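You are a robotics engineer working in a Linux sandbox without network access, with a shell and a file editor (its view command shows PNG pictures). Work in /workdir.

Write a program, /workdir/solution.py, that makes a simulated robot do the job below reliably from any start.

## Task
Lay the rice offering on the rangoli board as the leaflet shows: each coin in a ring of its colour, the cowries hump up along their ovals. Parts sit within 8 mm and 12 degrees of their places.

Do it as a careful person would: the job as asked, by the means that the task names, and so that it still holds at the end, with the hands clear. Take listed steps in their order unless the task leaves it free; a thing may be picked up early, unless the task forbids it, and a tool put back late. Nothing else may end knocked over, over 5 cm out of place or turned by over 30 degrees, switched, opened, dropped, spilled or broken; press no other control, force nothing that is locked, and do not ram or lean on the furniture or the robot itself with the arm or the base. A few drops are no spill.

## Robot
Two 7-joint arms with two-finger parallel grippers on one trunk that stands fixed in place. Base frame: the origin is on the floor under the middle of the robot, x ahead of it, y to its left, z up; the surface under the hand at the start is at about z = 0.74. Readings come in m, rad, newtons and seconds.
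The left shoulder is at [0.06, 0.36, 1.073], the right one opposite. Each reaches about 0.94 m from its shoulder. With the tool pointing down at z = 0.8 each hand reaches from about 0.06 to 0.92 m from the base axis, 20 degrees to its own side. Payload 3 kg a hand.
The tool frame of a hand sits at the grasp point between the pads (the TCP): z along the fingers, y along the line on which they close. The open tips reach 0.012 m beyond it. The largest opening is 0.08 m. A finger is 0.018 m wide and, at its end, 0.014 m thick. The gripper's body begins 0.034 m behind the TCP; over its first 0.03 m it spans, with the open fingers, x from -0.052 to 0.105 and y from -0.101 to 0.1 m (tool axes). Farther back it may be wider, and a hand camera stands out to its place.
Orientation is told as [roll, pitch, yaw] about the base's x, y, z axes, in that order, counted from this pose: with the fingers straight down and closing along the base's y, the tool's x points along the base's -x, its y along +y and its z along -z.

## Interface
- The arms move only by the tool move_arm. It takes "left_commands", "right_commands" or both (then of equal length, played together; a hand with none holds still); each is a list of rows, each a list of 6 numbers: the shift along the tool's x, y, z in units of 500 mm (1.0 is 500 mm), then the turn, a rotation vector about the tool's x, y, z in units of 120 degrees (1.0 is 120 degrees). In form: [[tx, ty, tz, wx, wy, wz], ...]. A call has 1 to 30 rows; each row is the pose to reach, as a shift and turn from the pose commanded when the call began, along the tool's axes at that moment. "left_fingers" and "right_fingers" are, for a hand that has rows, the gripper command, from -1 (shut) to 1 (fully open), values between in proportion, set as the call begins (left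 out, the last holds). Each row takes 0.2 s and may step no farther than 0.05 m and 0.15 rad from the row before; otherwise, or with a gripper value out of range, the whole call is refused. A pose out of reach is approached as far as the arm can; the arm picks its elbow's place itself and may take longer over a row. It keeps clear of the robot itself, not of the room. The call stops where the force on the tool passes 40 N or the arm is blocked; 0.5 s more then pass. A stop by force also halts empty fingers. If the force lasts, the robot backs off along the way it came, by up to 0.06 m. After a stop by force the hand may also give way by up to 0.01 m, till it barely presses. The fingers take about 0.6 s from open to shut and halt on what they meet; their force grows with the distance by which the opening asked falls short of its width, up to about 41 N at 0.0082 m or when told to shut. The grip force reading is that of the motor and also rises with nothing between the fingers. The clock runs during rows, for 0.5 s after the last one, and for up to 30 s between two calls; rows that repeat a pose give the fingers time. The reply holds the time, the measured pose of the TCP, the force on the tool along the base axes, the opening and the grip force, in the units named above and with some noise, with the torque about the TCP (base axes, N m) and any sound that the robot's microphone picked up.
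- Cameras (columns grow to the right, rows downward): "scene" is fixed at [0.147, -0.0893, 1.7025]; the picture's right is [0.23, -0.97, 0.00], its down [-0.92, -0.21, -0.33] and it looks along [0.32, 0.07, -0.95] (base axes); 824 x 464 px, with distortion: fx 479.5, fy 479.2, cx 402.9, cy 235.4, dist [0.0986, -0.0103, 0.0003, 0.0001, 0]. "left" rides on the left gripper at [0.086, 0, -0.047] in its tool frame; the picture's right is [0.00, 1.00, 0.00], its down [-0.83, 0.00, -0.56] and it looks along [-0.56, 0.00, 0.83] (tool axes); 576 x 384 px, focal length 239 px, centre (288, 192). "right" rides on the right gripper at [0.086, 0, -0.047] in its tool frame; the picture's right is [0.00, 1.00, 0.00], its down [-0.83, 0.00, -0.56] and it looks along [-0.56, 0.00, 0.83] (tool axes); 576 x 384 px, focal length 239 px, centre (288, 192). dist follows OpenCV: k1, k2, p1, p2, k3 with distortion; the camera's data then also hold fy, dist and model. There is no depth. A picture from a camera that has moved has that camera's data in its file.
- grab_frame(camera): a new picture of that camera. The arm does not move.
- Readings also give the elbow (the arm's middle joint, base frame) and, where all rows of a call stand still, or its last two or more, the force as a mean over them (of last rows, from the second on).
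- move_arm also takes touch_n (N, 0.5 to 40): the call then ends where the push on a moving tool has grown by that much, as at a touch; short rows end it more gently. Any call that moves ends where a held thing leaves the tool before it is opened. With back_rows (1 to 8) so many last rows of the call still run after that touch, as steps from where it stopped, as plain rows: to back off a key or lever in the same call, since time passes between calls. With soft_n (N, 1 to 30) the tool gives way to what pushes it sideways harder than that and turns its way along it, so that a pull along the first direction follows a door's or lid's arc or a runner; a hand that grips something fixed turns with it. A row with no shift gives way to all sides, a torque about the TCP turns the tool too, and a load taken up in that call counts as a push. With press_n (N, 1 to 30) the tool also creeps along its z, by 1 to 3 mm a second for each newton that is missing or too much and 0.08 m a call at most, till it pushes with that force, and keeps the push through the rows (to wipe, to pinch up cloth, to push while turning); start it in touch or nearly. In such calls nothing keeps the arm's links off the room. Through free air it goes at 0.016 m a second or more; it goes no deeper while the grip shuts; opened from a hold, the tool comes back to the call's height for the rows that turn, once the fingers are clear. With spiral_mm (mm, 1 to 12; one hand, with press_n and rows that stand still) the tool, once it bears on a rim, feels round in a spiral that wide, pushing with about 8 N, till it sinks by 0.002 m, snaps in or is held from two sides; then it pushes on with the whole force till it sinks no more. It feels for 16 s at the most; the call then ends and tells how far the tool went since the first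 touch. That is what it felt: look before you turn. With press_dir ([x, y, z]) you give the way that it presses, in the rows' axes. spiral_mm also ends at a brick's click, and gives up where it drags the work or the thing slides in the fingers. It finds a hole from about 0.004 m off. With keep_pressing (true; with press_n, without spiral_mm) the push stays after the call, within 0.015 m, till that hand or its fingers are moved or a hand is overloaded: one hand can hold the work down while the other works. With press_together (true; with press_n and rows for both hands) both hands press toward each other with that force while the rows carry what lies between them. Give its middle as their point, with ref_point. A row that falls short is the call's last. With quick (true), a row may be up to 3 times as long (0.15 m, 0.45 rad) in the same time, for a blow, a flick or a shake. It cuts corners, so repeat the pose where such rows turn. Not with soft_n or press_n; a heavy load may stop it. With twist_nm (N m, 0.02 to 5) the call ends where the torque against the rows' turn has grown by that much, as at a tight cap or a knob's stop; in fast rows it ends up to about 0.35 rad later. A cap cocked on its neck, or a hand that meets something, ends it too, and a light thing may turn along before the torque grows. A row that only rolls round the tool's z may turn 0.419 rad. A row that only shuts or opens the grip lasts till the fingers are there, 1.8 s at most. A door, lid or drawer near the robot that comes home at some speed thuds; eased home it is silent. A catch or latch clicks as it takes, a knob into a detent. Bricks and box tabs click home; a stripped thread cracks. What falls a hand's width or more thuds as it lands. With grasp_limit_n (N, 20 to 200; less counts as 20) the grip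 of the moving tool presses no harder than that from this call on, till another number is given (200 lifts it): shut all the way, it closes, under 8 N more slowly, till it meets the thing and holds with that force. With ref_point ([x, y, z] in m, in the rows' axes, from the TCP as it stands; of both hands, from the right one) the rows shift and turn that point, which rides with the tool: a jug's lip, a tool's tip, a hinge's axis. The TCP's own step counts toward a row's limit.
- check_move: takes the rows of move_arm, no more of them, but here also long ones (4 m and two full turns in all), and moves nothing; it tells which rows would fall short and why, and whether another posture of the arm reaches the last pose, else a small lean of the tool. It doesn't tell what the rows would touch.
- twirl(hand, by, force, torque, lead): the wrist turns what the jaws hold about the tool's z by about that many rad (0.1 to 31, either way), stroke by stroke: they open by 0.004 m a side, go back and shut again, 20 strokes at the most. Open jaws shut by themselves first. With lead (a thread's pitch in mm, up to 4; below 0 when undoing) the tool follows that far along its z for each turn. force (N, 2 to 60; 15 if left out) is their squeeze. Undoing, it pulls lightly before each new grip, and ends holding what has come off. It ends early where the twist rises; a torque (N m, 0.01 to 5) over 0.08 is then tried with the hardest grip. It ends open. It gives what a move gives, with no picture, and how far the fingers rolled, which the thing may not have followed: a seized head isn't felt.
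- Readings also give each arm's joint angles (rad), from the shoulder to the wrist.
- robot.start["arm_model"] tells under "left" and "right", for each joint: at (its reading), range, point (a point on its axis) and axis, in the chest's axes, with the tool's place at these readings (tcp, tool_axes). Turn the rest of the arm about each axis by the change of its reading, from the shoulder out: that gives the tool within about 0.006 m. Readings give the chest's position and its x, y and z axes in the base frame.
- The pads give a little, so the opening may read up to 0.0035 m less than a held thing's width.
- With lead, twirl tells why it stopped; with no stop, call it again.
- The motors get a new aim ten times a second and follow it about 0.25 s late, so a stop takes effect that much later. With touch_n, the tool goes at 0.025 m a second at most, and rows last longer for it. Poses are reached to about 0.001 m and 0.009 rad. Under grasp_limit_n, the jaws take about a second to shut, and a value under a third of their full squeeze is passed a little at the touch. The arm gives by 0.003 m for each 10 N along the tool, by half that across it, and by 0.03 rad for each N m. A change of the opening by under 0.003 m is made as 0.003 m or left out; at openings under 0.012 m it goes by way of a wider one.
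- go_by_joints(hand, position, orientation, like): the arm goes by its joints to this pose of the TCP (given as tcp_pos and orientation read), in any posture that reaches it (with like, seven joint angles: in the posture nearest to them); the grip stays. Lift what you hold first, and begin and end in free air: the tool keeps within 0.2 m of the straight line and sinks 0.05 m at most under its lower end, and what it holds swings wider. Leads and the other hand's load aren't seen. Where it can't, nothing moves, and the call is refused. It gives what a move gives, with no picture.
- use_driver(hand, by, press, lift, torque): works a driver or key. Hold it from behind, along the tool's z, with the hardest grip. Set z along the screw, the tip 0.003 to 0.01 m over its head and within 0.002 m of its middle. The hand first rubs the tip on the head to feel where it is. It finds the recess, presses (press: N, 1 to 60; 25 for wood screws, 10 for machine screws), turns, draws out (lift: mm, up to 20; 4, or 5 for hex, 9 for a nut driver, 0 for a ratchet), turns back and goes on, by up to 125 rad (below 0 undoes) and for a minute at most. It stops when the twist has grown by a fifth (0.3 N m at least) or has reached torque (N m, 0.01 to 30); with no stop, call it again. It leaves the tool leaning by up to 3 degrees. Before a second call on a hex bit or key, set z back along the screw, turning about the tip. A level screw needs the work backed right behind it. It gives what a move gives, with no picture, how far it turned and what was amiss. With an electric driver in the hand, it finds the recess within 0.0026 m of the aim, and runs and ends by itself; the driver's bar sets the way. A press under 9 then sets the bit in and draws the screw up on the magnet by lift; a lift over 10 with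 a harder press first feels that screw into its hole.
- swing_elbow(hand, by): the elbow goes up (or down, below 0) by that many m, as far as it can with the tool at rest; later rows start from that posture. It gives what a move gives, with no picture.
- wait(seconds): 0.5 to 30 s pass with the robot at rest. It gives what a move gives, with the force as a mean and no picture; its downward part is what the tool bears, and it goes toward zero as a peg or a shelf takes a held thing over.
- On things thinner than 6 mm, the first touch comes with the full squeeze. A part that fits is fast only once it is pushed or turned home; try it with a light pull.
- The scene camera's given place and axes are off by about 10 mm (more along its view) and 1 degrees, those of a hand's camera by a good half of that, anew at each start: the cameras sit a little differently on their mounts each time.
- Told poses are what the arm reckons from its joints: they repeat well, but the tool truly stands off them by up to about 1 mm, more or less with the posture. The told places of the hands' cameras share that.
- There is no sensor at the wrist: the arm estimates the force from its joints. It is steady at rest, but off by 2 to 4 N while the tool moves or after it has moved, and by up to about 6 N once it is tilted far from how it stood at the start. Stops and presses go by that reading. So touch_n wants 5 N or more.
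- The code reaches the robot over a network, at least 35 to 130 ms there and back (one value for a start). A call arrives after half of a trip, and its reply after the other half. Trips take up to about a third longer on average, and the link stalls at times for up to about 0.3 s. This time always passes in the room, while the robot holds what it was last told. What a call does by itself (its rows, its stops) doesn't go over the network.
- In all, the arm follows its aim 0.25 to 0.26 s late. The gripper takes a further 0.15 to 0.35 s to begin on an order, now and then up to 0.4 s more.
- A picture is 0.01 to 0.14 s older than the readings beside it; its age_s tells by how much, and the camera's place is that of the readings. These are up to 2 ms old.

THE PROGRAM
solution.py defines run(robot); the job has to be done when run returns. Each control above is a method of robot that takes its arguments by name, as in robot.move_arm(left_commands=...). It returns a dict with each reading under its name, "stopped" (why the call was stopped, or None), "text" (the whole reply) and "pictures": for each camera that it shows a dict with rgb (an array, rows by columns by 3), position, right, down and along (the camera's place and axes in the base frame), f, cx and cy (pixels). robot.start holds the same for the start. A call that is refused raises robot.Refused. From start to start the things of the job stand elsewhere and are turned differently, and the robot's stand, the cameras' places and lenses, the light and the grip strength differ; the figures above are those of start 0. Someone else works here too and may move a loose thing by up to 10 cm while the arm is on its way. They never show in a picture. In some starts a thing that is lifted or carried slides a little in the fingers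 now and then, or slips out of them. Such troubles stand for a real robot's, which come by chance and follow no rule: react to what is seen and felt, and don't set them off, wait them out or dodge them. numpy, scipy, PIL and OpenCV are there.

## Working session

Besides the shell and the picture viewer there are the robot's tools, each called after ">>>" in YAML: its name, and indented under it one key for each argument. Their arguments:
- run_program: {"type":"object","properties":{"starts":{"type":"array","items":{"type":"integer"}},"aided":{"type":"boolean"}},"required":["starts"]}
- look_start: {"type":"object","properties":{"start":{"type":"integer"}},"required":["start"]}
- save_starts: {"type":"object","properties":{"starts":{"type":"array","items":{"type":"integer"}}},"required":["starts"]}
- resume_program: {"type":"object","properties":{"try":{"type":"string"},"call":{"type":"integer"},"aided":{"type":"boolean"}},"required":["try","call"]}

Start 0 reads:
clock: 0.0
left_tcp_pos: [0.4826, 0.1819, 1.0733]
left_orientation: [0.0, 0.0, 0.0]
left_contact_force: [0.0, 0.0, 0.0]
left_moment: [0.0, 0.0, 0.0]
left_finger_gap: 0.0801
left_grip_force: 0.1
left_joint angles: [0.251, -0.269, 0.14, 2.356, 0.042, 1.051, 0.367]
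left_elbow: [0.052, 0.3501, 1.3989]
right_tcp_pos: [0.5562, -0.2254, 0.9884]
right_orientation: [0.0, 0.002, 0.0]
right_contact_force: [0.0, 0.0, 0.0]
right_moment: [0.0, 0.0, 0.0]
right_finger_gap: 0.0801
right_grip_force: 0.0
right_joint angles: [0.18, 0.005, 0.086, 2.29, 0.002, 0.848, 0.264]
right_elbow: [0.1413, -0.3379, 1.3889]
chest position: [0.0001, 0.0001, 1.073]
chest axes: [[1.0, 0.0004, 0.0], [-0.0004, 1.0, 0.0], [0.0, 0.0, 1.0]]
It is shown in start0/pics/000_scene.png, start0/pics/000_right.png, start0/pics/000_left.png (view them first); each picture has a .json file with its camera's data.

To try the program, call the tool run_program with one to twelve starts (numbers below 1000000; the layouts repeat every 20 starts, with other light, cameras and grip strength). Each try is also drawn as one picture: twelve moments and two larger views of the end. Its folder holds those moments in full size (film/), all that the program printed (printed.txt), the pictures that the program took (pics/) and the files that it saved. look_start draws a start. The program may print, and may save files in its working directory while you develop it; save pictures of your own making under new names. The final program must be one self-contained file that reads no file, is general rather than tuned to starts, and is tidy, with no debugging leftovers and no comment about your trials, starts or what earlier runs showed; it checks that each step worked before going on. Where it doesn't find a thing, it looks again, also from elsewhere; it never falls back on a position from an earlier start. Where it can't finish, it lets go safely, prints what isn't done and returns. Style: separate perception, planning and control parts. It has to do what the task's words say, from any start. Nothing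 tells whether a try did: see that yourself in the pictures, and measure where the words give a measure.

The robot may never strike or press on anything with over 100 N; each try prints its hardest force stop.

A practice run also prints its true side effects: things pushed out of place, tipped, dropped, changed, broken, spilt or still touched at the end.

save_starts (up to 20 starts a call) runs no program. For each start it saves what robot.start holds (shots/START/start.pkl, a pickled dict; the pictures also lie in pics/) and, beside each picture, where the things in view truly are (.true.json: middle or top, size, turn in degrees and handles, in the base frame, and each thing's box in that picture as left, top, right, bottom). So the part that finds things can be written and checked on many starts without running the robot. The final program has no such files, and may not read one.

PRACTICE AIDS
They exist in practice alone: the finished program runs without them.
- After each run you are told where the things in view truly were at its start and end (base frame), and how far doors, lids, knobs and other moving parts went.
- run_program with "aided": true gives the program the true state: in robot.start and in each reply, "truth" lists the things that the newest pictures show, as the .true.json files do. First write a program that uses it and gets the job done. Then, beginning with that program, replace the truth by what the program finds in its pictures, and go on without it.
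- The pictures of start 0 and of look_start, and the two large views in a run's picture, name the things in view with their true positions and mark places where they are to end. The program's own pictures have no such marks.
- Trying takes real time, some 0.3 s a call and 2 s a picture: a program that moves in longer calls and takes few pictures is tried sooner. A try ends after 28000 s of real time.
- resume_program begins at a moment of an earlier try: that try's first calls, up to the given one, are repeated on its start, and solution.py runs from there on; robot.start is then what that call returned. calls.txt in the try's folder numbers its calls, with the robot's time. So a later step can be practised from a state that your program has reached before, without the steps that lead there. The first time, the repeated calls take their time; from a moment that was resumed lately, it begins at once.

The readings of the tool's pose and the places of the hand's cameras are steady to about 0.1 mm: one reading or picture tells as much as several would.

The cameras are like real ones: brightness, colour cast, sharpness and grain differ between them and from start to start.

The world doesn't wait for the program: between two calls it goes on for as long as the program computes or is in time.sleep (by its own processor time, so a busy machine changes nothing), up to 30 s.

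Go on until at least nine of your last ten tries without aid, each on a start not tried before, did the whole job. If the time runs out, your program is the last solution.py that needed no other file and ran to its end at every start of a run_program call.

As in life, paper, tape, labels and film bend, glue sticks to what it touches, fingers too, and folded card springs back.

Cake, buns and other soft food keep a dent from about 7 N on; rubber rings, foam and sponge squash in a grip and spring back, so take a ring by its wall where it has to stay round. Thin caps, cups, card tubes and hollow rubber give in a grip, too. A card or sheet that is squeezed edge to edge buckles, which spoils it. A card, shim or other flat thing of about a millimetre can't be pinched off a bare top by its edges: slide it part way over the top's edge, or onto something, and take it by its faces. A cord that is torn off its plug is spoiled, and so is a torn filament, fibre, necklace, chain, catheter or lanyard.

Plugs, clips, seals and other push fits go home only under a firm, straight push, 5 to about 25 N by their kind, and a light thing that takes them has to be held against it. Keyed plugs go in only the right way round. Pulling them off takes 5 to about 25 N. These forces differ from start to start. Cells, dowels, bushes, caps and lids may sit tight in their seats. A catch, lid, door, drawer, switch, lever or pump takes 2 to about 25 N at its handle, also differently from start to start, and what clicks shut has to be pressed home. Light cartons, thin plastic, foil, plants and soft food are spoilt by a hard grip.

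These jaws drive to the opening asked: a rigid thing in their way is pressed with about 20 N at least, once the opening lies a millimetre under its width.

```bash
cd /workdir; ls -laR . | head -50; cat start0/pics/*.json; nproc; python3 -V; python3 -c "import cv2, scipy, numpy; print(cv2.__version__, scipy.__version__, numpy.__version__)"
```

```text
.:
total 16
drwxr-xr-x  4 agent agent 4096 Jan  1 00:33 .
drwxr-xr-x 22 root  root  4096 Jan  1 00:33 ..
drwxr-xr-x  2 agent agent 4096 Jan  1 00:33 pics
drwxr-xr-x  3 agent agent 4096 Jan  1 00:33 start0

./pics:
total 8
drwxr-xr-x 2 agent agent 4096 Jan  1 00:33 .
drwxr-xr-x 4 agent agent 4096 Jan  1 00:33 ..

./start0:
total 12
drwxr-xr-x 3 agent agent 4096 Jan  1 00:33 .
drwxr-xr-x 4 agent agent 4096 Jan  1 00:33 ..
drwxr-xr-x 2 agent agent 4096 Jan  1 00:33 pics

./start0/pics:
total 1100
drwxr-xr-x 2 agent agent   4096 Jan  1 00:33 .
drwxr-xr-x 3 agent agent   4096 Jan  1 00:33 ..
-rw-r--r-- 1 agent agent    194 Jan  1  1970 000_left.json
-rw-r--r-- 1 agent agent 309408 Jan  1  1970 000_left.png
-rw-r--r-- 1 agent agent    194 Jan  1  1970 000_right.json
-rw-r--r-- 1 agent agent 293180 Jan  1  1970 000_right.png
-rw-r--r-- 1 agent agent    276 Jan  1  1970 000_scene.json
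-rw-r--r-- 1 agent agent 499021 Jan  1  1970 000_scene.png
{"position": [0.3963, 0.1816, 1.1206], "right": [-0.0002, 1.0, 0.0001], "down": [0.8275, 0.0001, 0.5614], "along": [0.5614, 0.0002, -0.8275], "f": 239.3, "cx": 288.0, "cy": 192.0, "age_s": 0.04}{"position": [0.4707, -0.2243, 1.0364], "right": [-0.0004, 1.0, 0.0007], "down": [0.8288, -0.0, 0.5596], "along": [0.5596, 0.0008, -0.8288], "f": 239.3, "cx": 288.0, "cy": 192.0, "age_s": 0.039}{"position": [0.147, -0.0893, 1.7025], "right": [0.2269, -0.9739, 0.0], "down": [-0.9205, -0.2145, -0.3268], "along": [0.3182, 0.0741, -0.9451], "f": 479.5, "cx": 402.9, "cy": 235.4, "fy": 479.2, "dist": [0.0986, -0.0103, 0.0003, 0.0001, 0], "model": "radial", "age_s": 0.044}2
Python 3.13.15
4.12.0 1.16.1 2.3.5
```

View /workdir/start0/pics/000_scene.png

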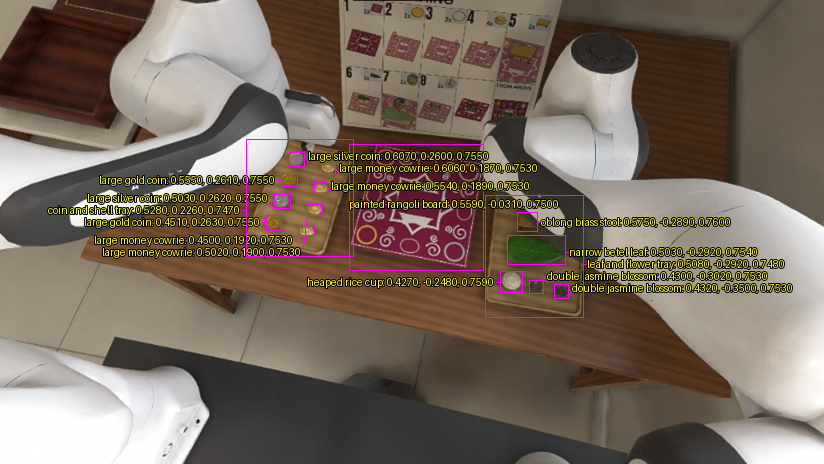

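View /workdir/start0/pics/000_right.png

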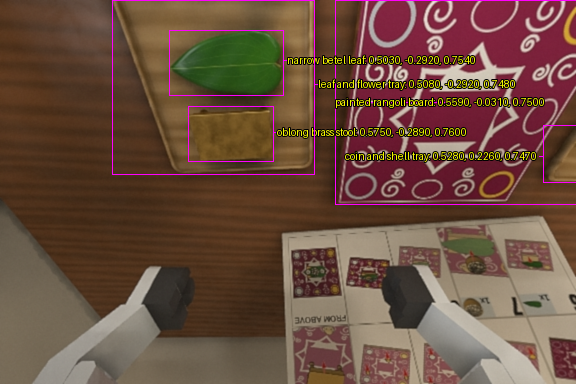

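View /workdir/start0/pics/000_left.png

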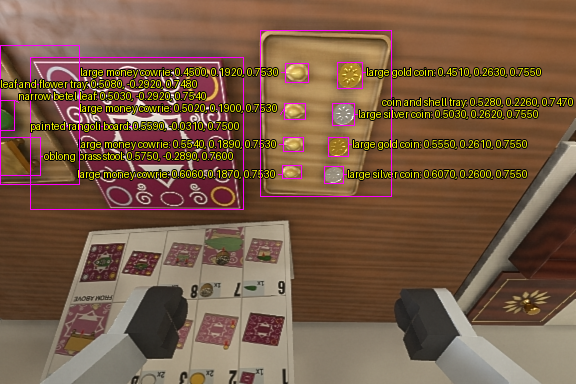

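>>> save_starts:
  starts: [0,1,2,3,4,5,6,7,8,9,10,11,12,13,14,15,16,17,18,19]

```text
shots/0: start.pkl, pics/000_scene.true.json, pics/000_right.true.json, pics/000_left.true.json
shots/1: start.pkl, pics/000_scene.true.json, pics/000_right.true.json, pics/000_left.true.json
shots/2: start.pkl, pics/000_scene.true.json, pics/000_right.true.json, pics/000_left.true.json
shots/3: start.pkl, pics/000_scene.true.json, pics/000_right.true.json, pics/000_left.true.json
shots/4: start.pkl, pics/000_scene.true.json, pics/000_right.true.json, pics/000_left.true.json
shots/5: start.pkl, pics/000_scene.true.json, pics/000_right.true.json, pics/000_left.true.json
shots/6: start.pkl, pics/000_scene.true.json, pics/000_right.true.json, pics/000_left.true.json
shots/7: start.pkl, pics/000_scene.true.json, pics/000_right.true.json, pics/000_left.true.json
shots/8: start.pkl, pics/000_scene.true.json, pics/000_right.true.json, pics/000_left.true.json
shots/9: start.pkl, pics/000_scene.true.json, pics/000_right.true.json, pics/000_left.true.json
shots/10: start.pkl, pics/000_scene.true.json, pics/000_right.true.json, pics/000_left.true.json
shots/11: start.pkl, pics/000_scene.true.json, pics/000_right.true.json, pics/000_left.true.json
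shots/12: start.pkl, pics/000_scene.true.json, pics/000_right.true.json, pics/000_left.true.json
shots/13: start.pkl, pics/000_scene.true.json, pics/000_right.true.json, pics/000_left.true.json
shots/14: start.pkl, pics/000_scene.true.json, pics/000_right.true.json, pics/000_left.true.json
shots/15: start.pkl, pics/000_scene.true.json, pics/000_right.true.json, pics/000_left.true.json
shots/16: start.pkl, pics/000_scene.true.json, pics/000_right.true.json, pics/000_left.true.json
shots/17: start.pkl, pics/000_scene.true.json, pics/000_right.true.json, pics/000_left.true.json
shots/18: start.pkl, pics/000_scene.true.json, pics/000_right.true.json, pics/000_left.true.json
shots/19: start.pkl, pics/000_scene.true.json, pics/000_right.true.json, pics/000_left.true.json
```

```bash
cd /workdir; ls shots/0 shots/0/pics; cat shots/0/pics/000_scene.true.json; echo; python3 -c "
import pickle
d=pickle.load(open('shots/0/start.pkl','rb'))
for k,v in d.items():
    if k=='pictures':
        for c,p in v.items(): print(c,{a:(b if a!='rgb' else b.shape) for a,b in p.items()})
    else: print(k,repr(v))
"
```

```text
shots/0:
pics
start.pkl

shots/0/pics:
000_left.json
000_left.png
000_left.true.json
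000_right.json
000_right.png
000_right.true.json
000_scene.json
000_scene.png
000_scene.true.json
{"time_s": 0.0, "things": [{"name": "painted rangoli board", "centre": [0.559, -0.031, 0.75], "size": [0.25, 0.25, 0.02], "yaw": -90.0, "tilt": 0, "foot_top_z": [0.74, 0.76], "box": [349, 144, 483, 270]}, {"name": "large gold coin", "centre": [0.451, 0.263, 0.755], "size": [0.032, 0.032, 0.003], "yaw": -91.0, "tilt": 0, "foot_top_z": [0.754, 0.757], "box": [266, 215, 281, 230]}, {"name": "large gold coin", "centre": [0.555, 0.261, 0.755], "size": [0.032, 0.032, 0.003], "yaw": -91.0, "tilt": 0, "foot_top_z": [0.754, 0.757], "box": [281, 173, 297, 186]}, {"name": "large silver coin", "centre": [0.607, 0.26, 0.755], "size": [0.032, 0.032, 0.003], "yaw": -91.0, "tilt": 0, "foot_top_z": [0.754, 0.757], "box": [289, 152, 304, 166]}, {"name": "large silver coin", "centre": [0.503, 0.262, 0.755], "size": [0.032, 0.032, 0.003], "yaw": -91.0, "tilt": 0, "foot_top_z": [0.754, 0.757], "box": [274, 194, 290, 208]}, {"name": "large money cowrie", "centre": [0.45, 0.192, 0.753], "size": [0.032, 0.022, 0.017], "yaw": -91.0, "tilt": 0, "foot_top_z": [0.745, 0.762], "box": [299, 225, 314, 235]}, {"name": "large money cowrie", "centre": [0.502, 0.19, 0.753], "size": [0.032, 0.022, 0.017], "yaw": 89.0, "tilt": 0, "foot_top_z": [0.745, 0.762], "box": [307, 204, 322, 215]}, {"name": "large money cowrie", "centre": [0.554, 0.189, 0.753], "size": [0.032, 0.022, 0.017], "yaw": -91.0, "tilt": 0, "foot_top_z": [0.745, 0.762], "box": [314, 182, 327, 193]}, {"name": "large money cowrie", "centre": [0.606, 0.187, 0.753], "size": [0.032, 0.022, 0.017], "yaw": 89.0, "tilt": 0, "foot_top_z": [0.745, 0.762], "box": [321, 163, 335, 173]}, {"name": "double jasmine blossom", "centre": [0.43, -0.302, 0.753], "size":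 [0.027, 0.026, 0.016], "yaw": -87.0, "tilt": 0, "foot_top_z": [0.745, 0.76], "box": [529, 280, 543, 293]}, {"name": "double jasmine blossom", "centre": [0.432, -0.35, 0.753], "size": [0.027, 0.026, 0.016], "yaw": -87.0, "tilt": 0, "foot_top_z": [0.745, 0.76], "box": [554, 284, 568, 298]}, {"name": "oblong brass stool", "centre": [0.575, -0.289, 0.76], "size": [0.09, 0.056, 0.03], "yaw": -87.0, "tilt": 0, "foot_top_z": [0.745, 0.775], "box": [517, 212, 537, 231]}, {"name": "narrow betel leaf", "centre": [0.503, -0.292, 0.754], "size": [0.122, 0.06, 0.008], "yaw": -87.0, "tilt": 0, "foot_top_z": [0.75, 0.759], "box": [507, 235, 565, 264]}, {"name": "heaped rice cup", "centre": [0.427, -0.248, 0.759], "size": [0.041, 0.04, 0.029], "yaw": -87.0, "tilt": 0, "foot_top_z": [0.745, 0.774], "box": [500, 271, 522, 292]}, {"name": "leaf and flower tray", "centre": [0.508, -0.292, 0.748], "size": [0.19, 0.25, 0.017], "yaw": -87.0, "tilt": 0, "foot_top_z": [0.74, 0.757], "box": [485, 195, 583, 317]}, {"name": "coin and shell tray", "centre": [0.528, 0.226, 0.747], "size": [0.17, 0.25, 0.014], "yaw": -91.0, "tilt": 0, "foot_top_z": [0.74, 0.754], "box": [246, 139, 353, 256]}]}
stopped None
text 'clock: 0.0\nleft_tcp_pos: [0.4826, 0.1819, 1.0733]\nleft_orientation: [0.0, 0.0, 0.0]\nleft_contact_force: [0.0, 0.0, 0.0]\nleft_moment: [0.0, 0.0, 0.0]\nleft_finger_gap: 0.0801\nleft_grip_force: 0.1\nleft_joint angles: [0.251, -0.269, 0.14, 2.356, 0.042, 1.051, 0.367]\nleft_elbow: [0.052, 0.3501, 1.3989]\nright_tcp_pos: [0.5562, -0.2254, 0.9884]\nright_orientation: [0.0, 0.002, 0.0]\nright_contact_force: [0.0, 0.0, 0.0]\nright_moment: [0.0, 0.0, 0.0]\nright_finger_gap: 0.0801\nright_grip_force: 0.0\nright_joint angles: [0.18, 0.005, 0.086, 2.29, 0.002, 0.848, 0.264]\nright_elbow: [0.1413, -0.3379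, 1.3889]\nchest position: [0.0001, 0.0001, 1.073]\nchest axes: [[1.0, 0.0004, 0.0], [-0.0004, 1.0, 0.0], [0.0, 0.0, 1.0]]'
clock 0.0
left_tcp_pos [0.4826, 0.1819, 1.0733]
left_orientation [0.0, 0.0, 0.0]
left_contact_force [0.0, 0.0, 0.0]
left_moment [0.0, 0.0, 0.0]
left_finger_gap 0.0801
left_grip_force 0.1
left_joint angles [0.251, -0.269, 0.14, 2.356, 0.042, 1.051, 0.367]
left_elbow [0.052, 0.3501, 1.3989]
right_tcp_pos [0.5562, -0.2254, 0.9884]
right_orientation [0.0, 0.002, 0.0]
right_contact_force [0.0, 0.0, 0.0]
right_moment [0.0, 0.0, 0.0]
right_finger_gap 0.0801
right_grip_force 0.0
right_joint angles [0.18, 0.005, 0.086, 2.29, 0.002, 0.848, 0.264]
right_elbow [0.1413, -0.3379, 1.3889]
chest position [0.0001, 0.0001, 1.073]
chest axes [[1.0, 0.0004, 0.0], [-0.0004, 1.0, 0.0], [0.0, 0.0, 1.0]]
scene {'position': array([ 0.147 , -0.0893,  1.7025]), 'right': array([ 0.2269, -0.9739,  0.    ]), 'down': array([-0.9205, -0.2145, -0.3268]), 'along': array([ 0.3182,  0.0741, -0.9451]), 'f': 479.5, 'cx': 402.9, 'cy': 235.4, 'fy': 479.2, 'dist': array([ 0.0986, -0.0103,  0.0003,  0.0001,  0.    ]), 'model': 'radial', 'age_s': 0.044, 'rgb': (464, 824, 3)}
right {'position': array([ 0.4707, -0.2243,  1.0364]), 'right': array([-4.e-04,  1.e+00,  7.e-04]), 'down': array([ 0.8288, -0.    ,  0.5596]), 'along': array([ 5.596e-01,  8.000e-04, -8.288e-01]), 'f': 239.3, 'cx': 288.0, 'cy': 192.0, 'age_s': 0.039, 'rgb': (384, 576, 3)}
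left {'position': array([0.3963, 0.1816, 1.1206]), 'right': array([-2.e-04,  1.e+00,  1.e-04]), 'down': array([8.275e-01, 1.000e-04, 5.614e-01]), 'along': array([ 5.614e-01,  2.000e-04, -8.275e-01]), 'f': 239.3, 'cx': 288.0, 'cy': 192.0, 'age_s': 0.04, 'rgb': (384, 576, 3)}
arm_model {'left': {'at': [0.25133, -0.26896, 0.13998, 2.35689, 0.04224, 1.05121, 0.36565], 'range': [[-2.86234, 2.86234], [-1.72788, 1.72788], [-2.86234, 2.86234], [0.10472, 3.03687], [-2.86234, 2.86234], [-0.57596, 3.12414], [-3.64774, 2.07694]], 'point': [[0.06, 0.36, 0.0], [0.06, 0.36, 0.0], [-0.0213, 0.3809, 0.3046], [0.0521, 0.3501, 0.3263], [0.4005, 0.2132, 0.2073], [0.4005, 0.2132, 0.2073], [0.4827, 0.1818, 0.1003]], 'axis': [[0.0, 0.0, -1.0], [0.2487, 0.9686, 0.0], [0.2573, -0.0661, -0.9641], [0.3765, 0.9257, 0.037], [-0.8109, 0.3099, 0.4964], [0.3572, 0.934, 0.0004], [-0.0002, -0.0003, 1.0]], 'slides': [False, False, False, False, False, False, False], 'tcp': [0.4827, 0.1819, 0.0003], 'tool_axes': [[-1.0, -0.0004, -0.0002], [-0.0004, 1.0, 0.0003], [0.0002, 0.0003, -1.0]]}, 'right': {'at': [0.1789, 0.00559, 0.08552, 2.29022, 0.00105, 0.84771, 0.2632], 'range': [[-2.86234, 2.86234], [-1.72788, 1.72788], [-2.86234, 2.86234], [0.10472, 3.03687], [-2.86234, 2.86234], [-0.57596, 3.12414], [-3.64774, 2.07694]], 'point': [[0.06, -0.36, 0.0], [0.06, -0.36, 0.0], [0.0617, -0.3597, 0.316], [0.1413, -0.3381, 0.3155], [0.4716, -0.2487, 0.1226], [0.4716, -0.2487, 0.1226], [0.5563, -0.2256, 0.0155]], 'axis': [[0.0, 0.0, 1.0], [-0.178, 0.984, 0.0], [0.0054, 0.001, 1.0], [-0.2613, 0.9653, 0.0005], [0.7224, 0.1959, -0.6631], [-0.2607, 0.9654, 0.0012], [-0.0021, 0.0007, -1.0]], 'slides': [False, False, False, False, False, False, False], 'tcp': [0.5561, -0.2256, -0.0845], 'tool_axes': [[-1.0, -0.0004, 0.0021],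 [-0.0004, 1.0, 0.0007], [-0.0021, 0.0007, -1.0]]}}
```

```bash
cd /workdir; mkdir -p v; python3 -c "
from PIL import Image
for g in range(4):
    W=Image.new('RGB',(824*2,464*3))
    for i in range(5):
        s=g*5+i
        W.paste(Image.open(f'shots/{s}/pics/000_scene.png'),((i%2)*824,(i//2)*464))
    W.save(f'v/scenes{g}.png')
"
```

```text
(no output)
```

View /workdir/v/scenes0.png

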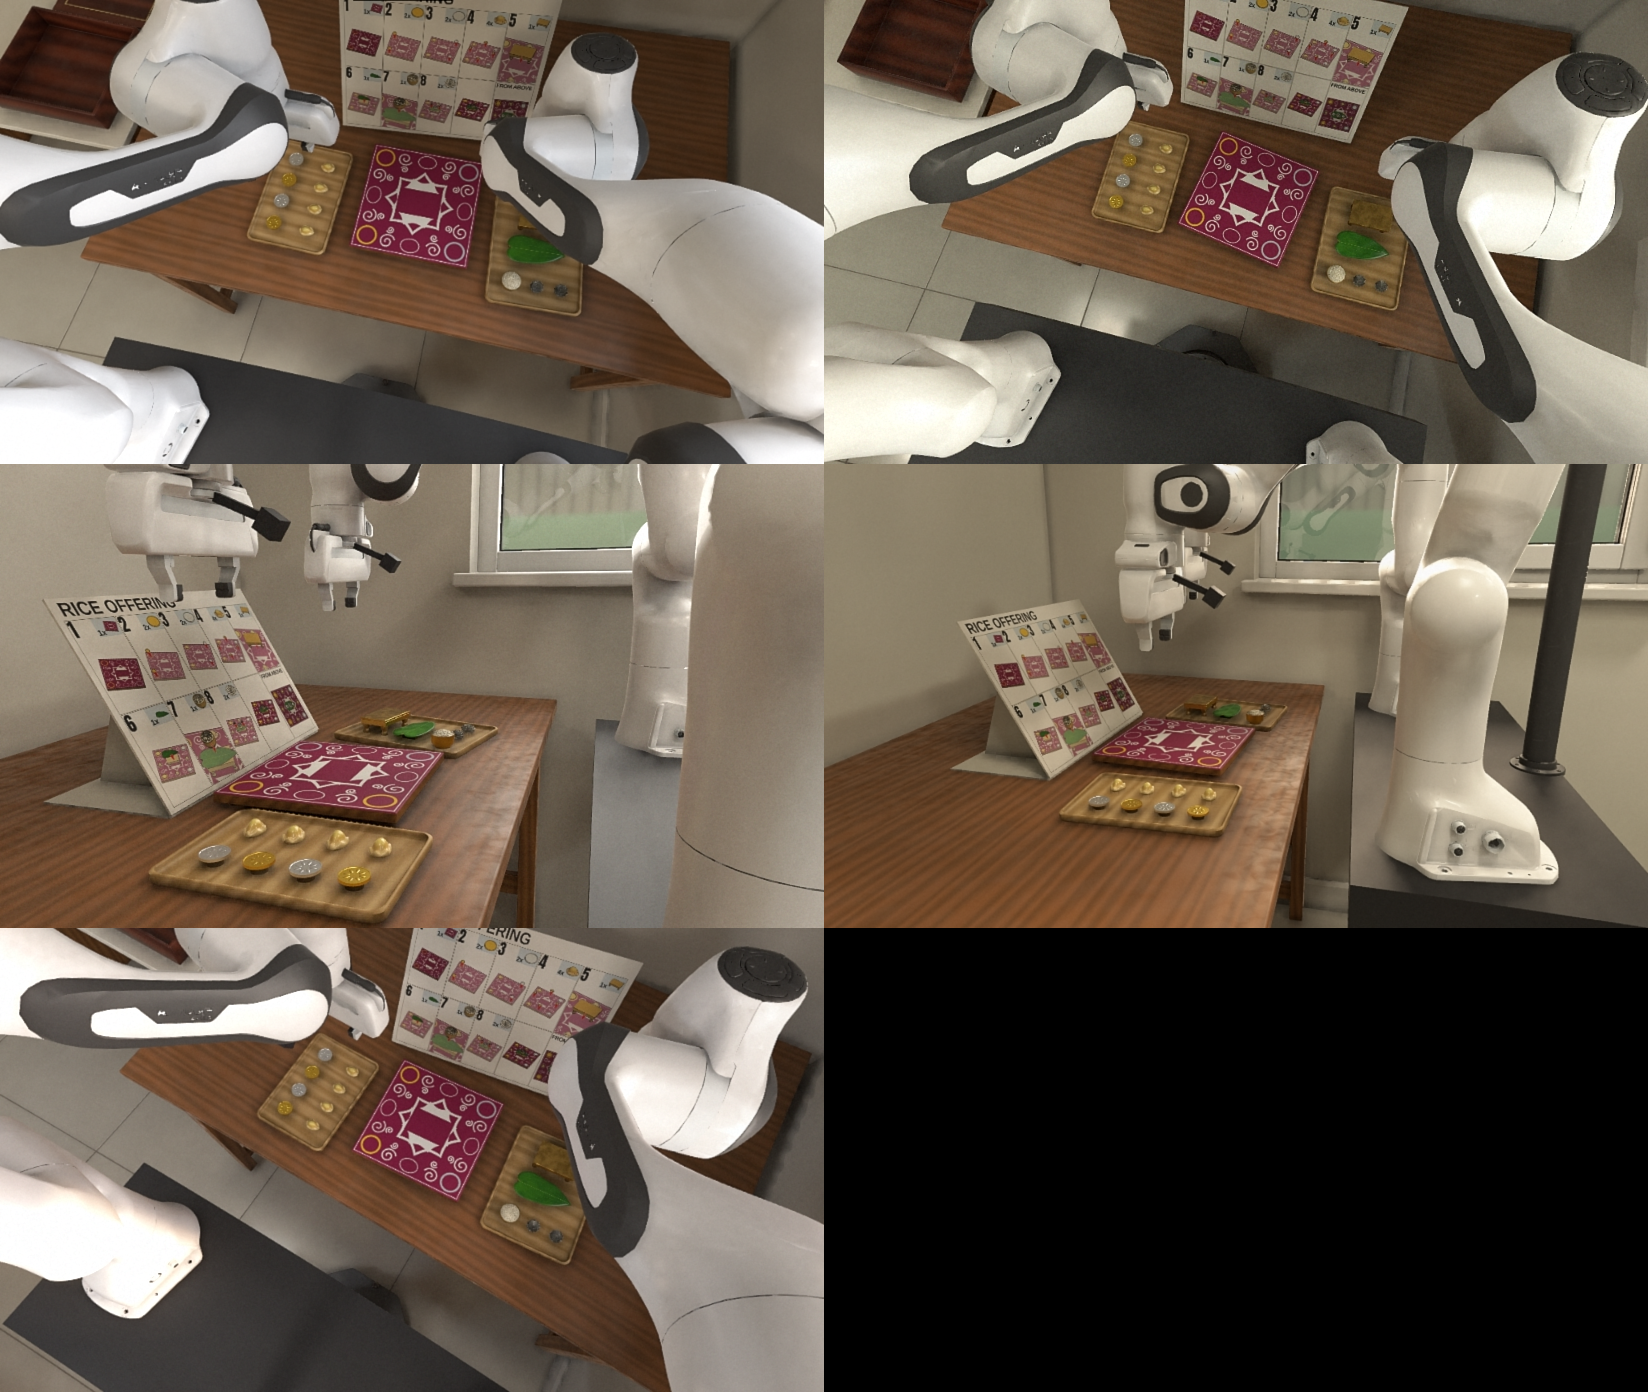

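```bash
cd /workdir; python3 -c "
import json,pickle
for s in range(20):
    d=pickle.load(open(f'shots/{s}/start.pkl','rb'))
    th={}
    for c in ['scene','left','right']:
        for t in json.load(open(f'shots/{s}/pics/000_{c}.true.json'))['things']:
            th[(t['name'],tuple(t['centre']))]=t
    print('---',s,d['left_tcp_pos'],d['right_tcp_pos'],d['chest position'])
    seen={}
    for (n,c),t in th.items():
        seen.setdefault(n,[]).append(t)
    for n,l in seen.items():
        t=l[0]
        print('  ',len(l),n,t['centre'],t['size'],t['yaw'],t['foot_top_z'], t['tilt'] or '')
" > v/summary.txt; head -64 v/summary.txt; cut -c4- v/summary.txt | grep -v '^ [0-9]* \[' | sed -E 's/^([0-9]) ([a-z -]*) \[[^]]*\] (\[[^]]*\]).*/\1 \2 \3/' | sort | uniq -c | sort -k3
```

```text
--- 0 [0.4826, 0.1819, 1.0733] [0.5562, -0.2254, 0.9884] [0.0001, 0.0001, 1.073]
   1 painted rangoli board [0.559, -0.031, 0.75] [0.25, 0.25, 0.02] -90.0 [0.74, 0.76] 
   2 large gold coin [0.451, 0.263, 0.755] [0.032, 0.032, 0.003] -91.0 [0.754, 0.757] 
   2 large silver coin [0.607, 0.26, 0.755] [0.032, 0.032, 0.003] -91.0 [0.754, 0.757] 
   4 large money cowrie [0.45, 0.192, 0.753] [0.032, 0.022, 0.017] -91.0 [0.745, 0.762] 
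   2 double jasmine blossom [0.43, -0.302, 0.753] [0.027, 0.026, 0.016] -87.0 [0.745, 0.76] 
   1 oblong brass stool [0.575, -0.289, 0.76] [0.09, 0.056, 0.03] -87.0 [0.745, 0.775] 
   1 narrow betel leaf [0.503, -0.292, 0.754] [0.122, 0.06, 0.008] -87.0 [0.75, 0.759] 
   1 heaped rice cup [0.427, -0.248, 0.759] [0.041, 0.04, 0.029] -87.0 [0.745, 0.774] 
   1 leaf and flower tray [0.508, -0.292, 0.748] [0.19, 0.25, 0.017] -87.0 [0.74, 0.757] 
   1 coin and shell tray [0.528, 0.226, 0.747] [0.17, 0.25, 0.014] -91.0 [0.74, 0.754] 
--- 1 [0.5628, 0.2233, 1.0547] [0.5178, -0.3024, 1.0917] [0.0001, -0.0, 1.0731]
   1 painted rangoli board [0.541, -0.025, 0.75] [0.25, 0.25, 0.02] -100.0 [0.74, 0.76] 
   2 large gold coin [0.453, 0.268, 0.755] [0.032, 0.032, 0.003] -90.0 [0.754, 0.757] 
   2 large silver coin [0.609, 0.269, 0.755] [0.032, 0.032, 0.003] -90.0 [0.754, 0.757] 
   4 large money cowrie [0.454, 0.196, 0.753] [0.032, 0.022, 0.017] -90.0 [0.745, 0.762] 
   2 double jasmine blossom [0.417, -0.306, 0.753] [0.027, 0.026, 0.016] -90.0 [0.745, 0.76] 
   1 oblong brass stool [0.563, -0.299, 0.76] [0.09, 0.056, 0.03] -90.0 [0.745, 0.775] 
   1 narrow betel leaf [0.491, -0.299, 0.754] [0.122, 0.06, 0.008] -90.0 [0.75, 0.759] 
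   1 heaped rice cup [0.416, -0.252, 0.759] [0.041, 0.04, 0.029] -90.0 [0.745, 0.774] 
   1 coin and shell tray [0.532, 0.232, 0.747] [0.17, 0.25, 0.014] -90.0 [0.74, 0.754] 
   1 leaf and flower tray [0.495, -0.3, 0.748] [0.19, 0.25, 0.017] -90.0 [0.74, 0.757] 
--- 2 [0.5903, 0.1788, 1.0222] [0.5979, -0.2184, 0.9861] [-0.0, -0.0001, 1.0731]
   1 painted rangoli board [0.509, 0.001, 0.75] [0.25, 0.25, 0.02] -89.0 [0.74, 0.76] 
   2 large gold coin [0.377, 0.268, 0.755] [0.032, 0.032, 0.003] -91.0 [0.754, 0.757] 
   2 large silver coin [0.533, 0.266, 0.755] [0.032, 0.032, 0.003] -91.0 [0.754, 0.757] 
   4 large money cowrie [0.376, 0.197, 0.753] [0.032, 0.022, 0.017] -91.0 [0.745, 0.762] 
   2 double jasmine blossom [0.396, -0.256, 0.753] [0.027, 0.026, 0.016] -103.0 [0.745, 0.76] 
   1 oblong brass stool [0.54, -0.284, 0.76] [0.09, 0.056, 0.03] -103.0 [0.745, 0.775] 
   1 narrow betel leaf [0.469, -0.267, 0.754] [0.122, 0.06, 0.008] -103.0 [0.75, 0.759] 
   1 heaped rice cup [0.408, -0.204, 0.759] [0.041, 0.04, 0.029] -103.0 [0.745, 0.774] 
   1 leaf and flower tray [0.473, -0.268, 0.748] [0.19, 0.25, 0.017] -103.0 [0.74, 0.757] 
   1 rice offering leaflet [0.755, -0.034, 0.873] [0.42, 0.193, 0.265] -90.0 [0.74, 1.005] 
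--- 3 [0.481, 0.2656, 0.9963] [0.5546, -0.1895, 1.018] [-0.0001, -0.0, 1.0729]
   1 painted rangoli board [0.502, 0.069, 0.75] [0.25, 0.25, 0.02] -95.0 [0.74, 0.76] 
   2 large gold coin [0.387, 0.366, 0.755] [0.032, 0.032, 0.003] -90.0 [0.754, 0.757] 
   2 large silver coin [0.543, 0.366, 0.755] [0.032, 0.032, 0.003] -90.0 [0.754, 0.757] 
   4 large money cowrie [0.387, 0.295, 0.753] [0.032, 0.022, 0.017] -90.0 [0.745, 0.762] 
   2 double jasmine blossom [0.378, -0.187, 0.753] [0.027, 0.026, 0.016] -95.0 [0.745, 0.76] 
   1 oblong brass stool [0.524, -0.195, 0.76] [0.09, 0.056, 0.03] -95.0 [0.745, 0.775] 
   1 narrow betel leaf [0.452, -0.188, 0.754] [0.122, 0.06, 0.008] -95.0 [0.75, 0.759] 
   1 heaped rice cup [0.383, -0.133, 0.759] [0.041, 0.04, 0.029] -95.0 [0.745, 0.774] 
   1 coin and shell tray [0.465, 0.33, 0.747] [0.17, 0.25, 0.014] -90.0 [0.74, 0.754] 
   1 leaf and flower tray [0.456, -0.188, 0.748] [0.19, 0.25, 0.017] -95.0 [0.74, 0.757] 
--- 4 [0.4897, 0.1952, 1.0745] [0.563, -0.2416, 1.0704] [-0.0, -0.0, 1.0731]
   1 painted rangoli board [0.536, 0.019, 0.75] [0.25, 0.25, 0.02] -86.0 [0.74, 0.76] 
   2 large gold coin [0.412, 0.312, 0.755] [0.032, 0.032, 0.003] -90.0 [0.754, 0.757] 
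   2 large silver coin [0.568, 0.312, 0.755] [0.032, 0.032, 0.003] -90.0 [0.754, 0.757] 
   4 large money cowrie [0.412, 0.241, 0.753] [0.032, 0.022, 0.017] -90.0 [0.745, 0.762] 
   2 double jasmine blossom [0.458, -0.27, 0.753] [0.027, 0.026, 0.016] -85.0 [0.745, 0.76] 
   1 oblong brass stool [0.603, -0.251, 0.76] [0.09, 0.056, 0.03] -85.0 [0.745, 0.775] 
   1 narrow betel leaf [0.531, -0.258, 0.754] [0.122, 0.06, 0.008] -85.0 [0.75, 0.759] 
   1 heaped rice cup [0.453, -0.216, 0.759] [0.041, 0.04, 0.029] -85.0 [0.745, 0.774] 
   1 leaf and flower tray [0.535, -0.257, 0.748] [0.19, 0.25, 0.017] -85.0 [0.74, 0.757] 
   1 coin and shell tray [0.49, 0.276, 0.747] [0.17, 0.25, 0.014] -90.0 [0.74, 0.754] 
--- 5 [0.5229, 0.2142, 1.0244] [0.5316, -0.3169, 1.0408] [-0.0001, 0.0001, 1.0729]
   1 painted rangoli board [0.58, -0.034, 0.75] [0.25, 0.25, 0.02] -88.0 [0.74, 0.76] 
   2 large gold coin [0.487, 0.266, 0.755] [0.032, 0.032, 0.003] -90.0 [0.754, 0.757] 
   2 large silver coin [0.643, 0.266, 0.755] [0.032, 0.032, 0.003] -90.0 [0.754, 0.757] 
   4 large money cowrie [0.487, 0.194, 0.753] [0.032, 0.022, 0.017] -90.0 [0.745, 0.762] 
   2 double jasmine blossom [0.5, -0.3, 0.753] [0.027, 0.026, 0.016] -96.0 [0.745, 0.76] 
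   1 oblong brass stool [0.645, -0.31, 0.76] [0.09, 0.056, 0.03] -96.0 [0.745, 0.775] 
   1 narrow betel leaf [0.574, -0.302, 0.754] [0.122, 0.06, 0.008] -96.0 [0.75, 0.759] 
   1 heaped rice cup [0.506, -0.246, 0.759] [0.041, 0.04, 0.029] -96.0 [0.745, 0.774] 
     17 1 coin and shell tray [0.17, 0.25, 0.014]
     20 2 double jasmine blossom [0.027, 0.026, 0.016]
     20 1 heaped rice cup [0.041, 0.04, 0.029]
     20 2 large gold coin [0.032, 0.032, 0.003]
     20 4 large money cowrie [0.032, 0.022, 0.017]
     20 2 large silver coin [0.032, 0.032, 0.003]
     19 1 leaf and flower tray [0.19, 0.25, 0.017]
     20 1 narrow betel leaf [0.122, 0.06, 0.008]
     20 1 oblong brass stool [0.09, 0.056, 0.03]
     20 1 painted rangoli board [0.25, 0.25, 0.02]
      4 1 rice offering leaflet [0.42, 0.193, 0.265]
```

```bash
cd /workdir; python3 -c "
from PIL import Image
W=Image.new('RGB',(550*3,310*5))
for i in range(15):
    s=5+i
    W.paste(Image.open(f'shots/{s}/pics/000_scene.png').resize((550,310),Image.LANCZOS),((i%3)*550,(i//3)*310))
W.save(f'v/scenesB.png')
import json,pickle
for s in range(20):
    d=pickle.load(open(f'shots/{s}/start.pkl','rb'))
    th={}
    for c in ['scene','left','right']:
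        for t in json.load(open(f'shots/{s}/pics/000_{c}.true.json'))['things']:
            th[t['name']]=t
    f=lambda n:(th[n]['centre'][:2],th[n]['yaw']) if n in th else None
    print(s,d['pictures']['scene']['position'],d['pictures']['left']['f'],'B',f('painted rangoli board'),'C',f('coin and shell tray'),'L',f('leaf and flower tray'),'leaflet',f('rice offering leaflet'),th['painted rangoli board']['foot_top_z'])
"
```

```text
0 [ 0.147  -0.0893  1.7025] 239.3 B ([0.559, -0.031], -90.0) C ([0.528, 0.226], -91.0) L ([0.508, -0.292], -87.0) leaflet None [0.74, 0.76]
1 [ 0.2404 -0.0573  1.7301] 239.3 B ([0.541, -0.025], -100.0) C ([0.532, 0.232], -90.0) L ([0.495, -0.3], -90.0) leaflet None [0.74, 0.76]
2 [0.1658 0.7531 1.0491] 239.3 B ([0.509, 0.001], -89.0) C None L ([0.473, -0.268], -103.0) leaflet ([0.755, -0.034], -90.0) [0.74, 0.76]
3 [0.1799 1.1894 1.1568] 239.3 B ([0.502, 0.069], -95.0) C ([0.465, 0.33], -90.0) L ([0.456, -0.188], -95.0) leaflet None [0.74, 0.76]
4 [ 0.1631 -0.1285  1.7008] 239.3 B ([0.536, 0.019], -86.0) C ([0.49, 0.276], -90.0) L ([0.535, -0.257], -85.0) leaflet None [0.74, 0.76]
5 [ 0.1849 -0.1024  1.6914] 239.3 B ([0.58, -0.034], -88.0) C ([0.565, 0.23], -90.0) L ([0.578, -0.302], -96.0) leaflet None [0.74, 0.76]
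6 [0.2497 0.9547 1.5423] 239.3 B ([0.649, 0.007], -90.0) C ([0.613, 0.277], -80.0) L ([0.627, -0.245], -84.0) leaflet None [0.74, 0.76]
7 [-0.0119  0.8995  1.4929] 239.3 B ([0.496, -0.031], -93.0) C ([0.447, 0.227], -80.0) L ([0.488, -0.29], -94.0) leaflet None [0.74, 0.76]
8 [0.2367 0.6345 1.3603] 239.3 B ([0.646, 0.025], -86.0) C ([0.613, 0.279], -84.0) L ([0.607, -0.256], -79.0) leaflet None [0.74, 0.76]
9 [0.1766 0.6235 1.4191] 239.3 B ([0.492, -0.021], -88.0) C ([0.489, 0.239], -75.0) L None leaflet ([0.772, 0.009], -83.0) [0.74, 0.76]
10 [ 0.1807 -0.5281  1.4987] 239.3 B ([0.505, 0.025], -87.0) C ([0.446, 0.282], -90.0) L ([0.472, -0.26], -91.0) leaflet None [0.74, 0.76]
11 [0.1268 0.5927 1.3785] 239.3 B ([0.5, -0.02], -85.0) C ([0.47, 0.229], -92.0) L ([0.47, -0.303], -82.0) leaflet None [0.74, 0.76]
12 [ 0.1186 -0.7319  1.3667] 239.3 B ([0.493, -0.076], -94.0) C ([0.465, 0.18], -90.0) L ([0.49, -0.353], -79.0) leaflet None [0.74, 0.76]
13 [-0.0877  1.0754  1.858 ] 239.3 B ([0.584, -0.02], -97.0) C ([0.574, 0.233], -87.0) L ([0.556, -0.306], -80.0) leaflet None [0.74, 0.76]
14 [0.1624 0.6915 1.3443] 239.3 B ([0.482, 0.019], -92.0) C ([0.478, 0.278], -86.0) L ([0.456, -0.242], -83.0) leaflet None [0.74, 0.76]
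15 [0.1049 0.2393 1.6047] 239.3 B ([0.535, -0.08], -96.0) C ([0.487, 0.178], -93.0) L ([0.525, -0.347], -98.0) leaflet None [0.74, 0.76]
16 [0.1966 0.6377 1.3736] 239.3 B ([0.487, -0.027], -89.0) C None L ([0.468, -0.28], -88.0) leaflet ([0.769, -0.011], -84.0) [0.74, 0.76]
17 [0.2683 0.604  1.4363] 239.3 B ([0.503, -0.02], -86.0) C None L ([0.462, -0.299], -88.0) leaflet ([0.769, -0.014], -93.0) [0.74, 0.76]
18 [ 0.2261 -0.3972  2.0425] 239.3 B ([0.575, -0.011], -91.0) C ([0.545, 0.231], -87.0) L ([0.558, -0.305], -104.0) leaflet None [0.74, 0.76]
19 [-0.085  -0.0229  1.4929] 239.3 B ([0.486, -0.111], -91.0) C ([0.447, 0.129], -92.0) L ([0.47, -0.381], -103.0) leaflet None [0.74, 0.76]
```

View /workdir/v/scenesB.png

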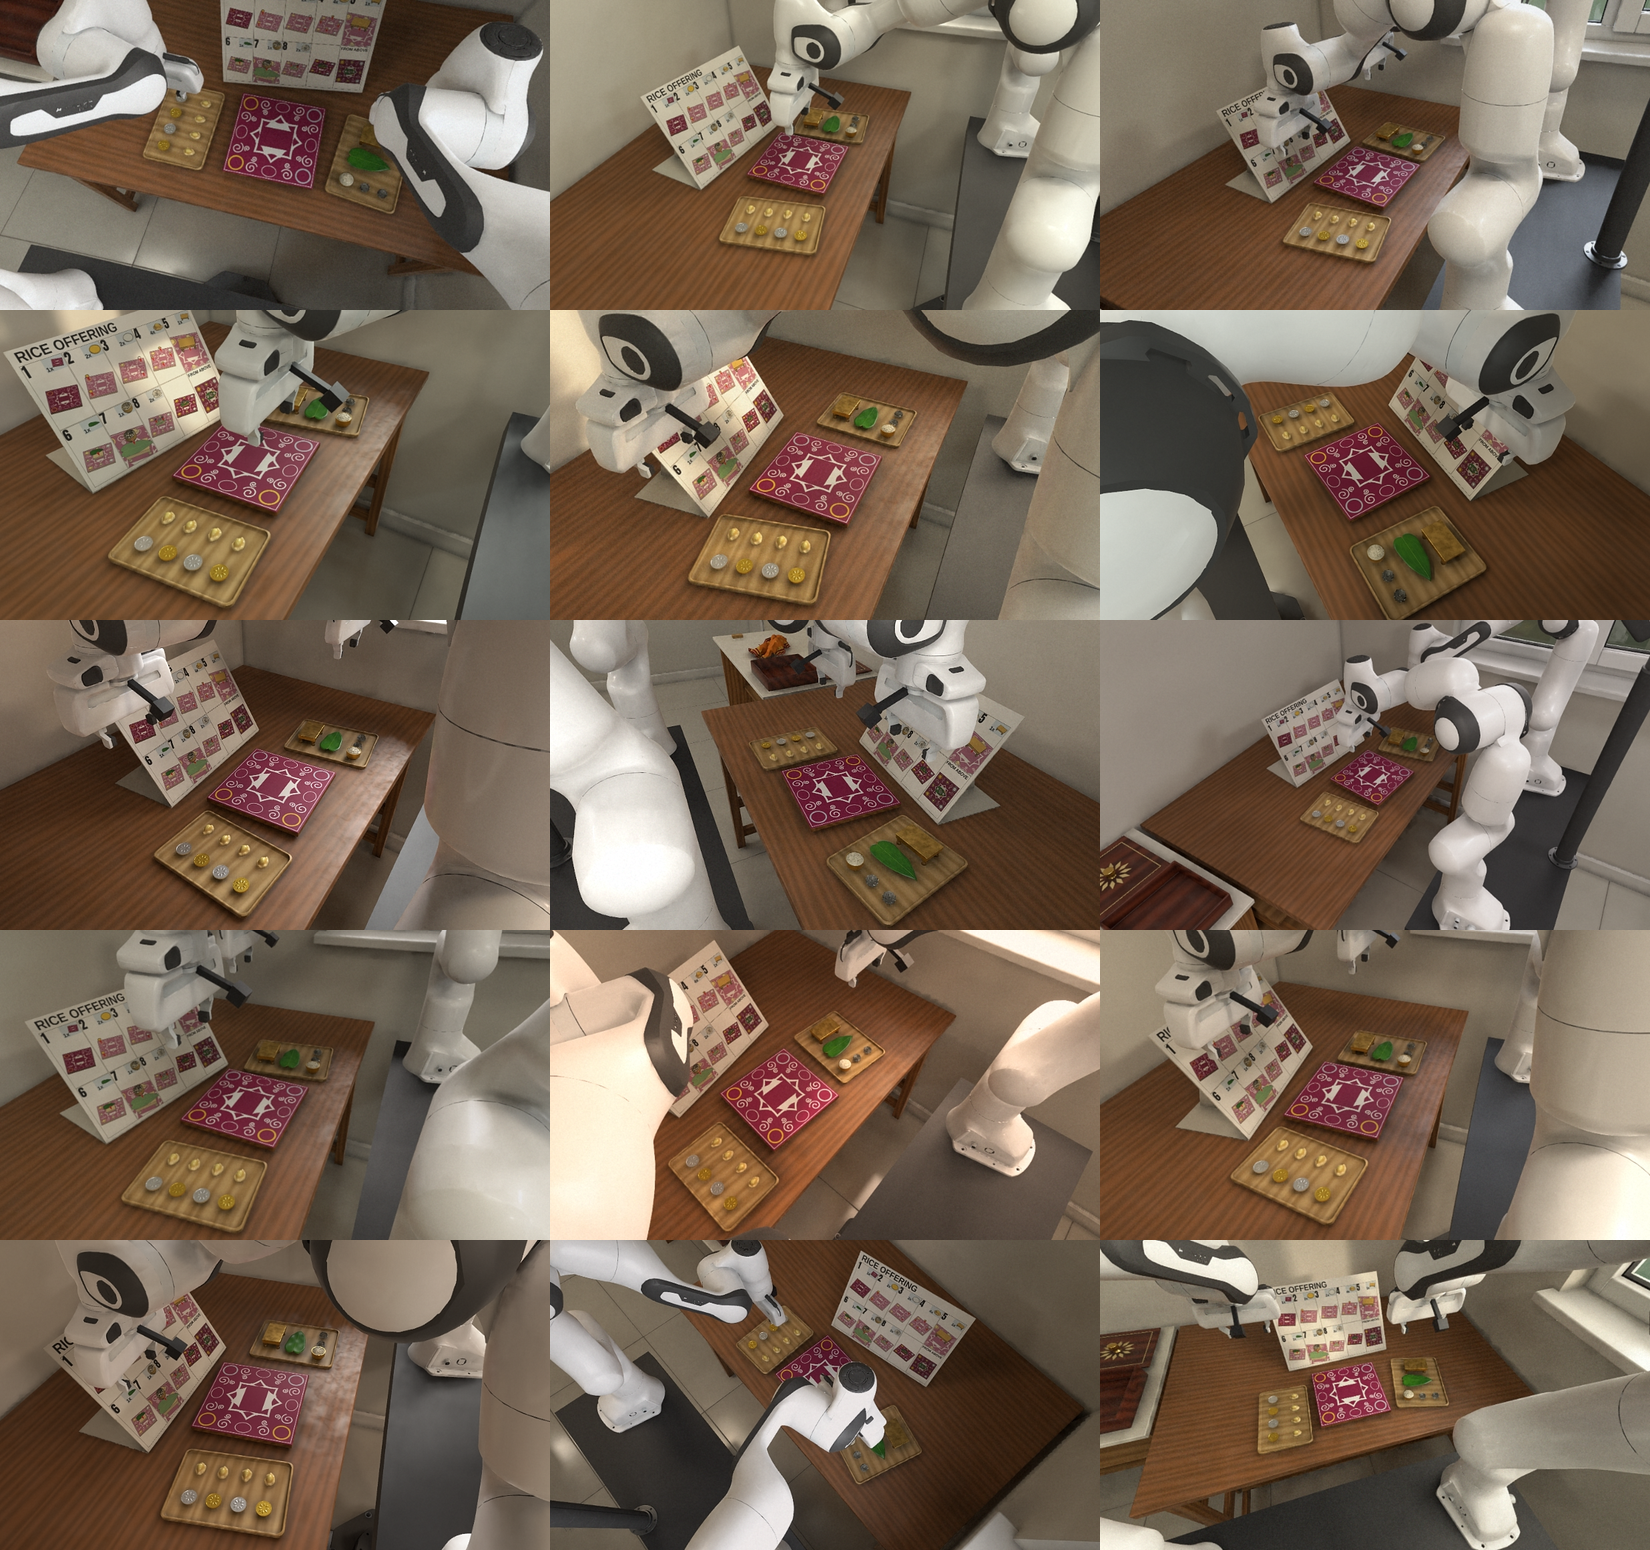

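>>> look_start:
  start: 2

```text
clock: 0.0
left_tcp_pos: [0.5903, 0.1788, 1.0222]
left_orientation: [0.0, 0.0, 0.0]
left_contact_force: [0.0, 0.0, 0.0]
left_moment: [0.0, 0.0, 0.0]
left_finger_gap: 0.0799
left_grip_force: 0.1
left_joint angles: [0.209, 0.089, 0.122, 2.091, -0.012, 0.963, 0.339]
left_elbow: [0.1649, 0.327, 1.3812]
right_tcp_pos: [0.5979, -0.2184, 0.9861]
right_orientation: [0.0, 0.0, 0.0]
right_contact_force: [0.0, 0.0, 0.0]
right_moment: [0.0, 0.0, 0.0]
right_finger_gap: 0.0799
right_grip_force: 0.1
right_joint angles: [0.169, 0.124, 0.091, 2.145, -0.014, 0.874, 0.267]
right_elbow: [0.178, -0.3319, 1.3758]
chest position: [-0.0, -0.0001, 1.0731]
chest axes: [[1.0, 0.0, 0.0], [0.0, 1.0, 0.0], [0.0, 0.0, 1.0]]
pictures: runs/002_start2/pics/000_scene.png, runs/002_start2/pics/000_right.png, runs/002_start2/pics/000_left.png
```

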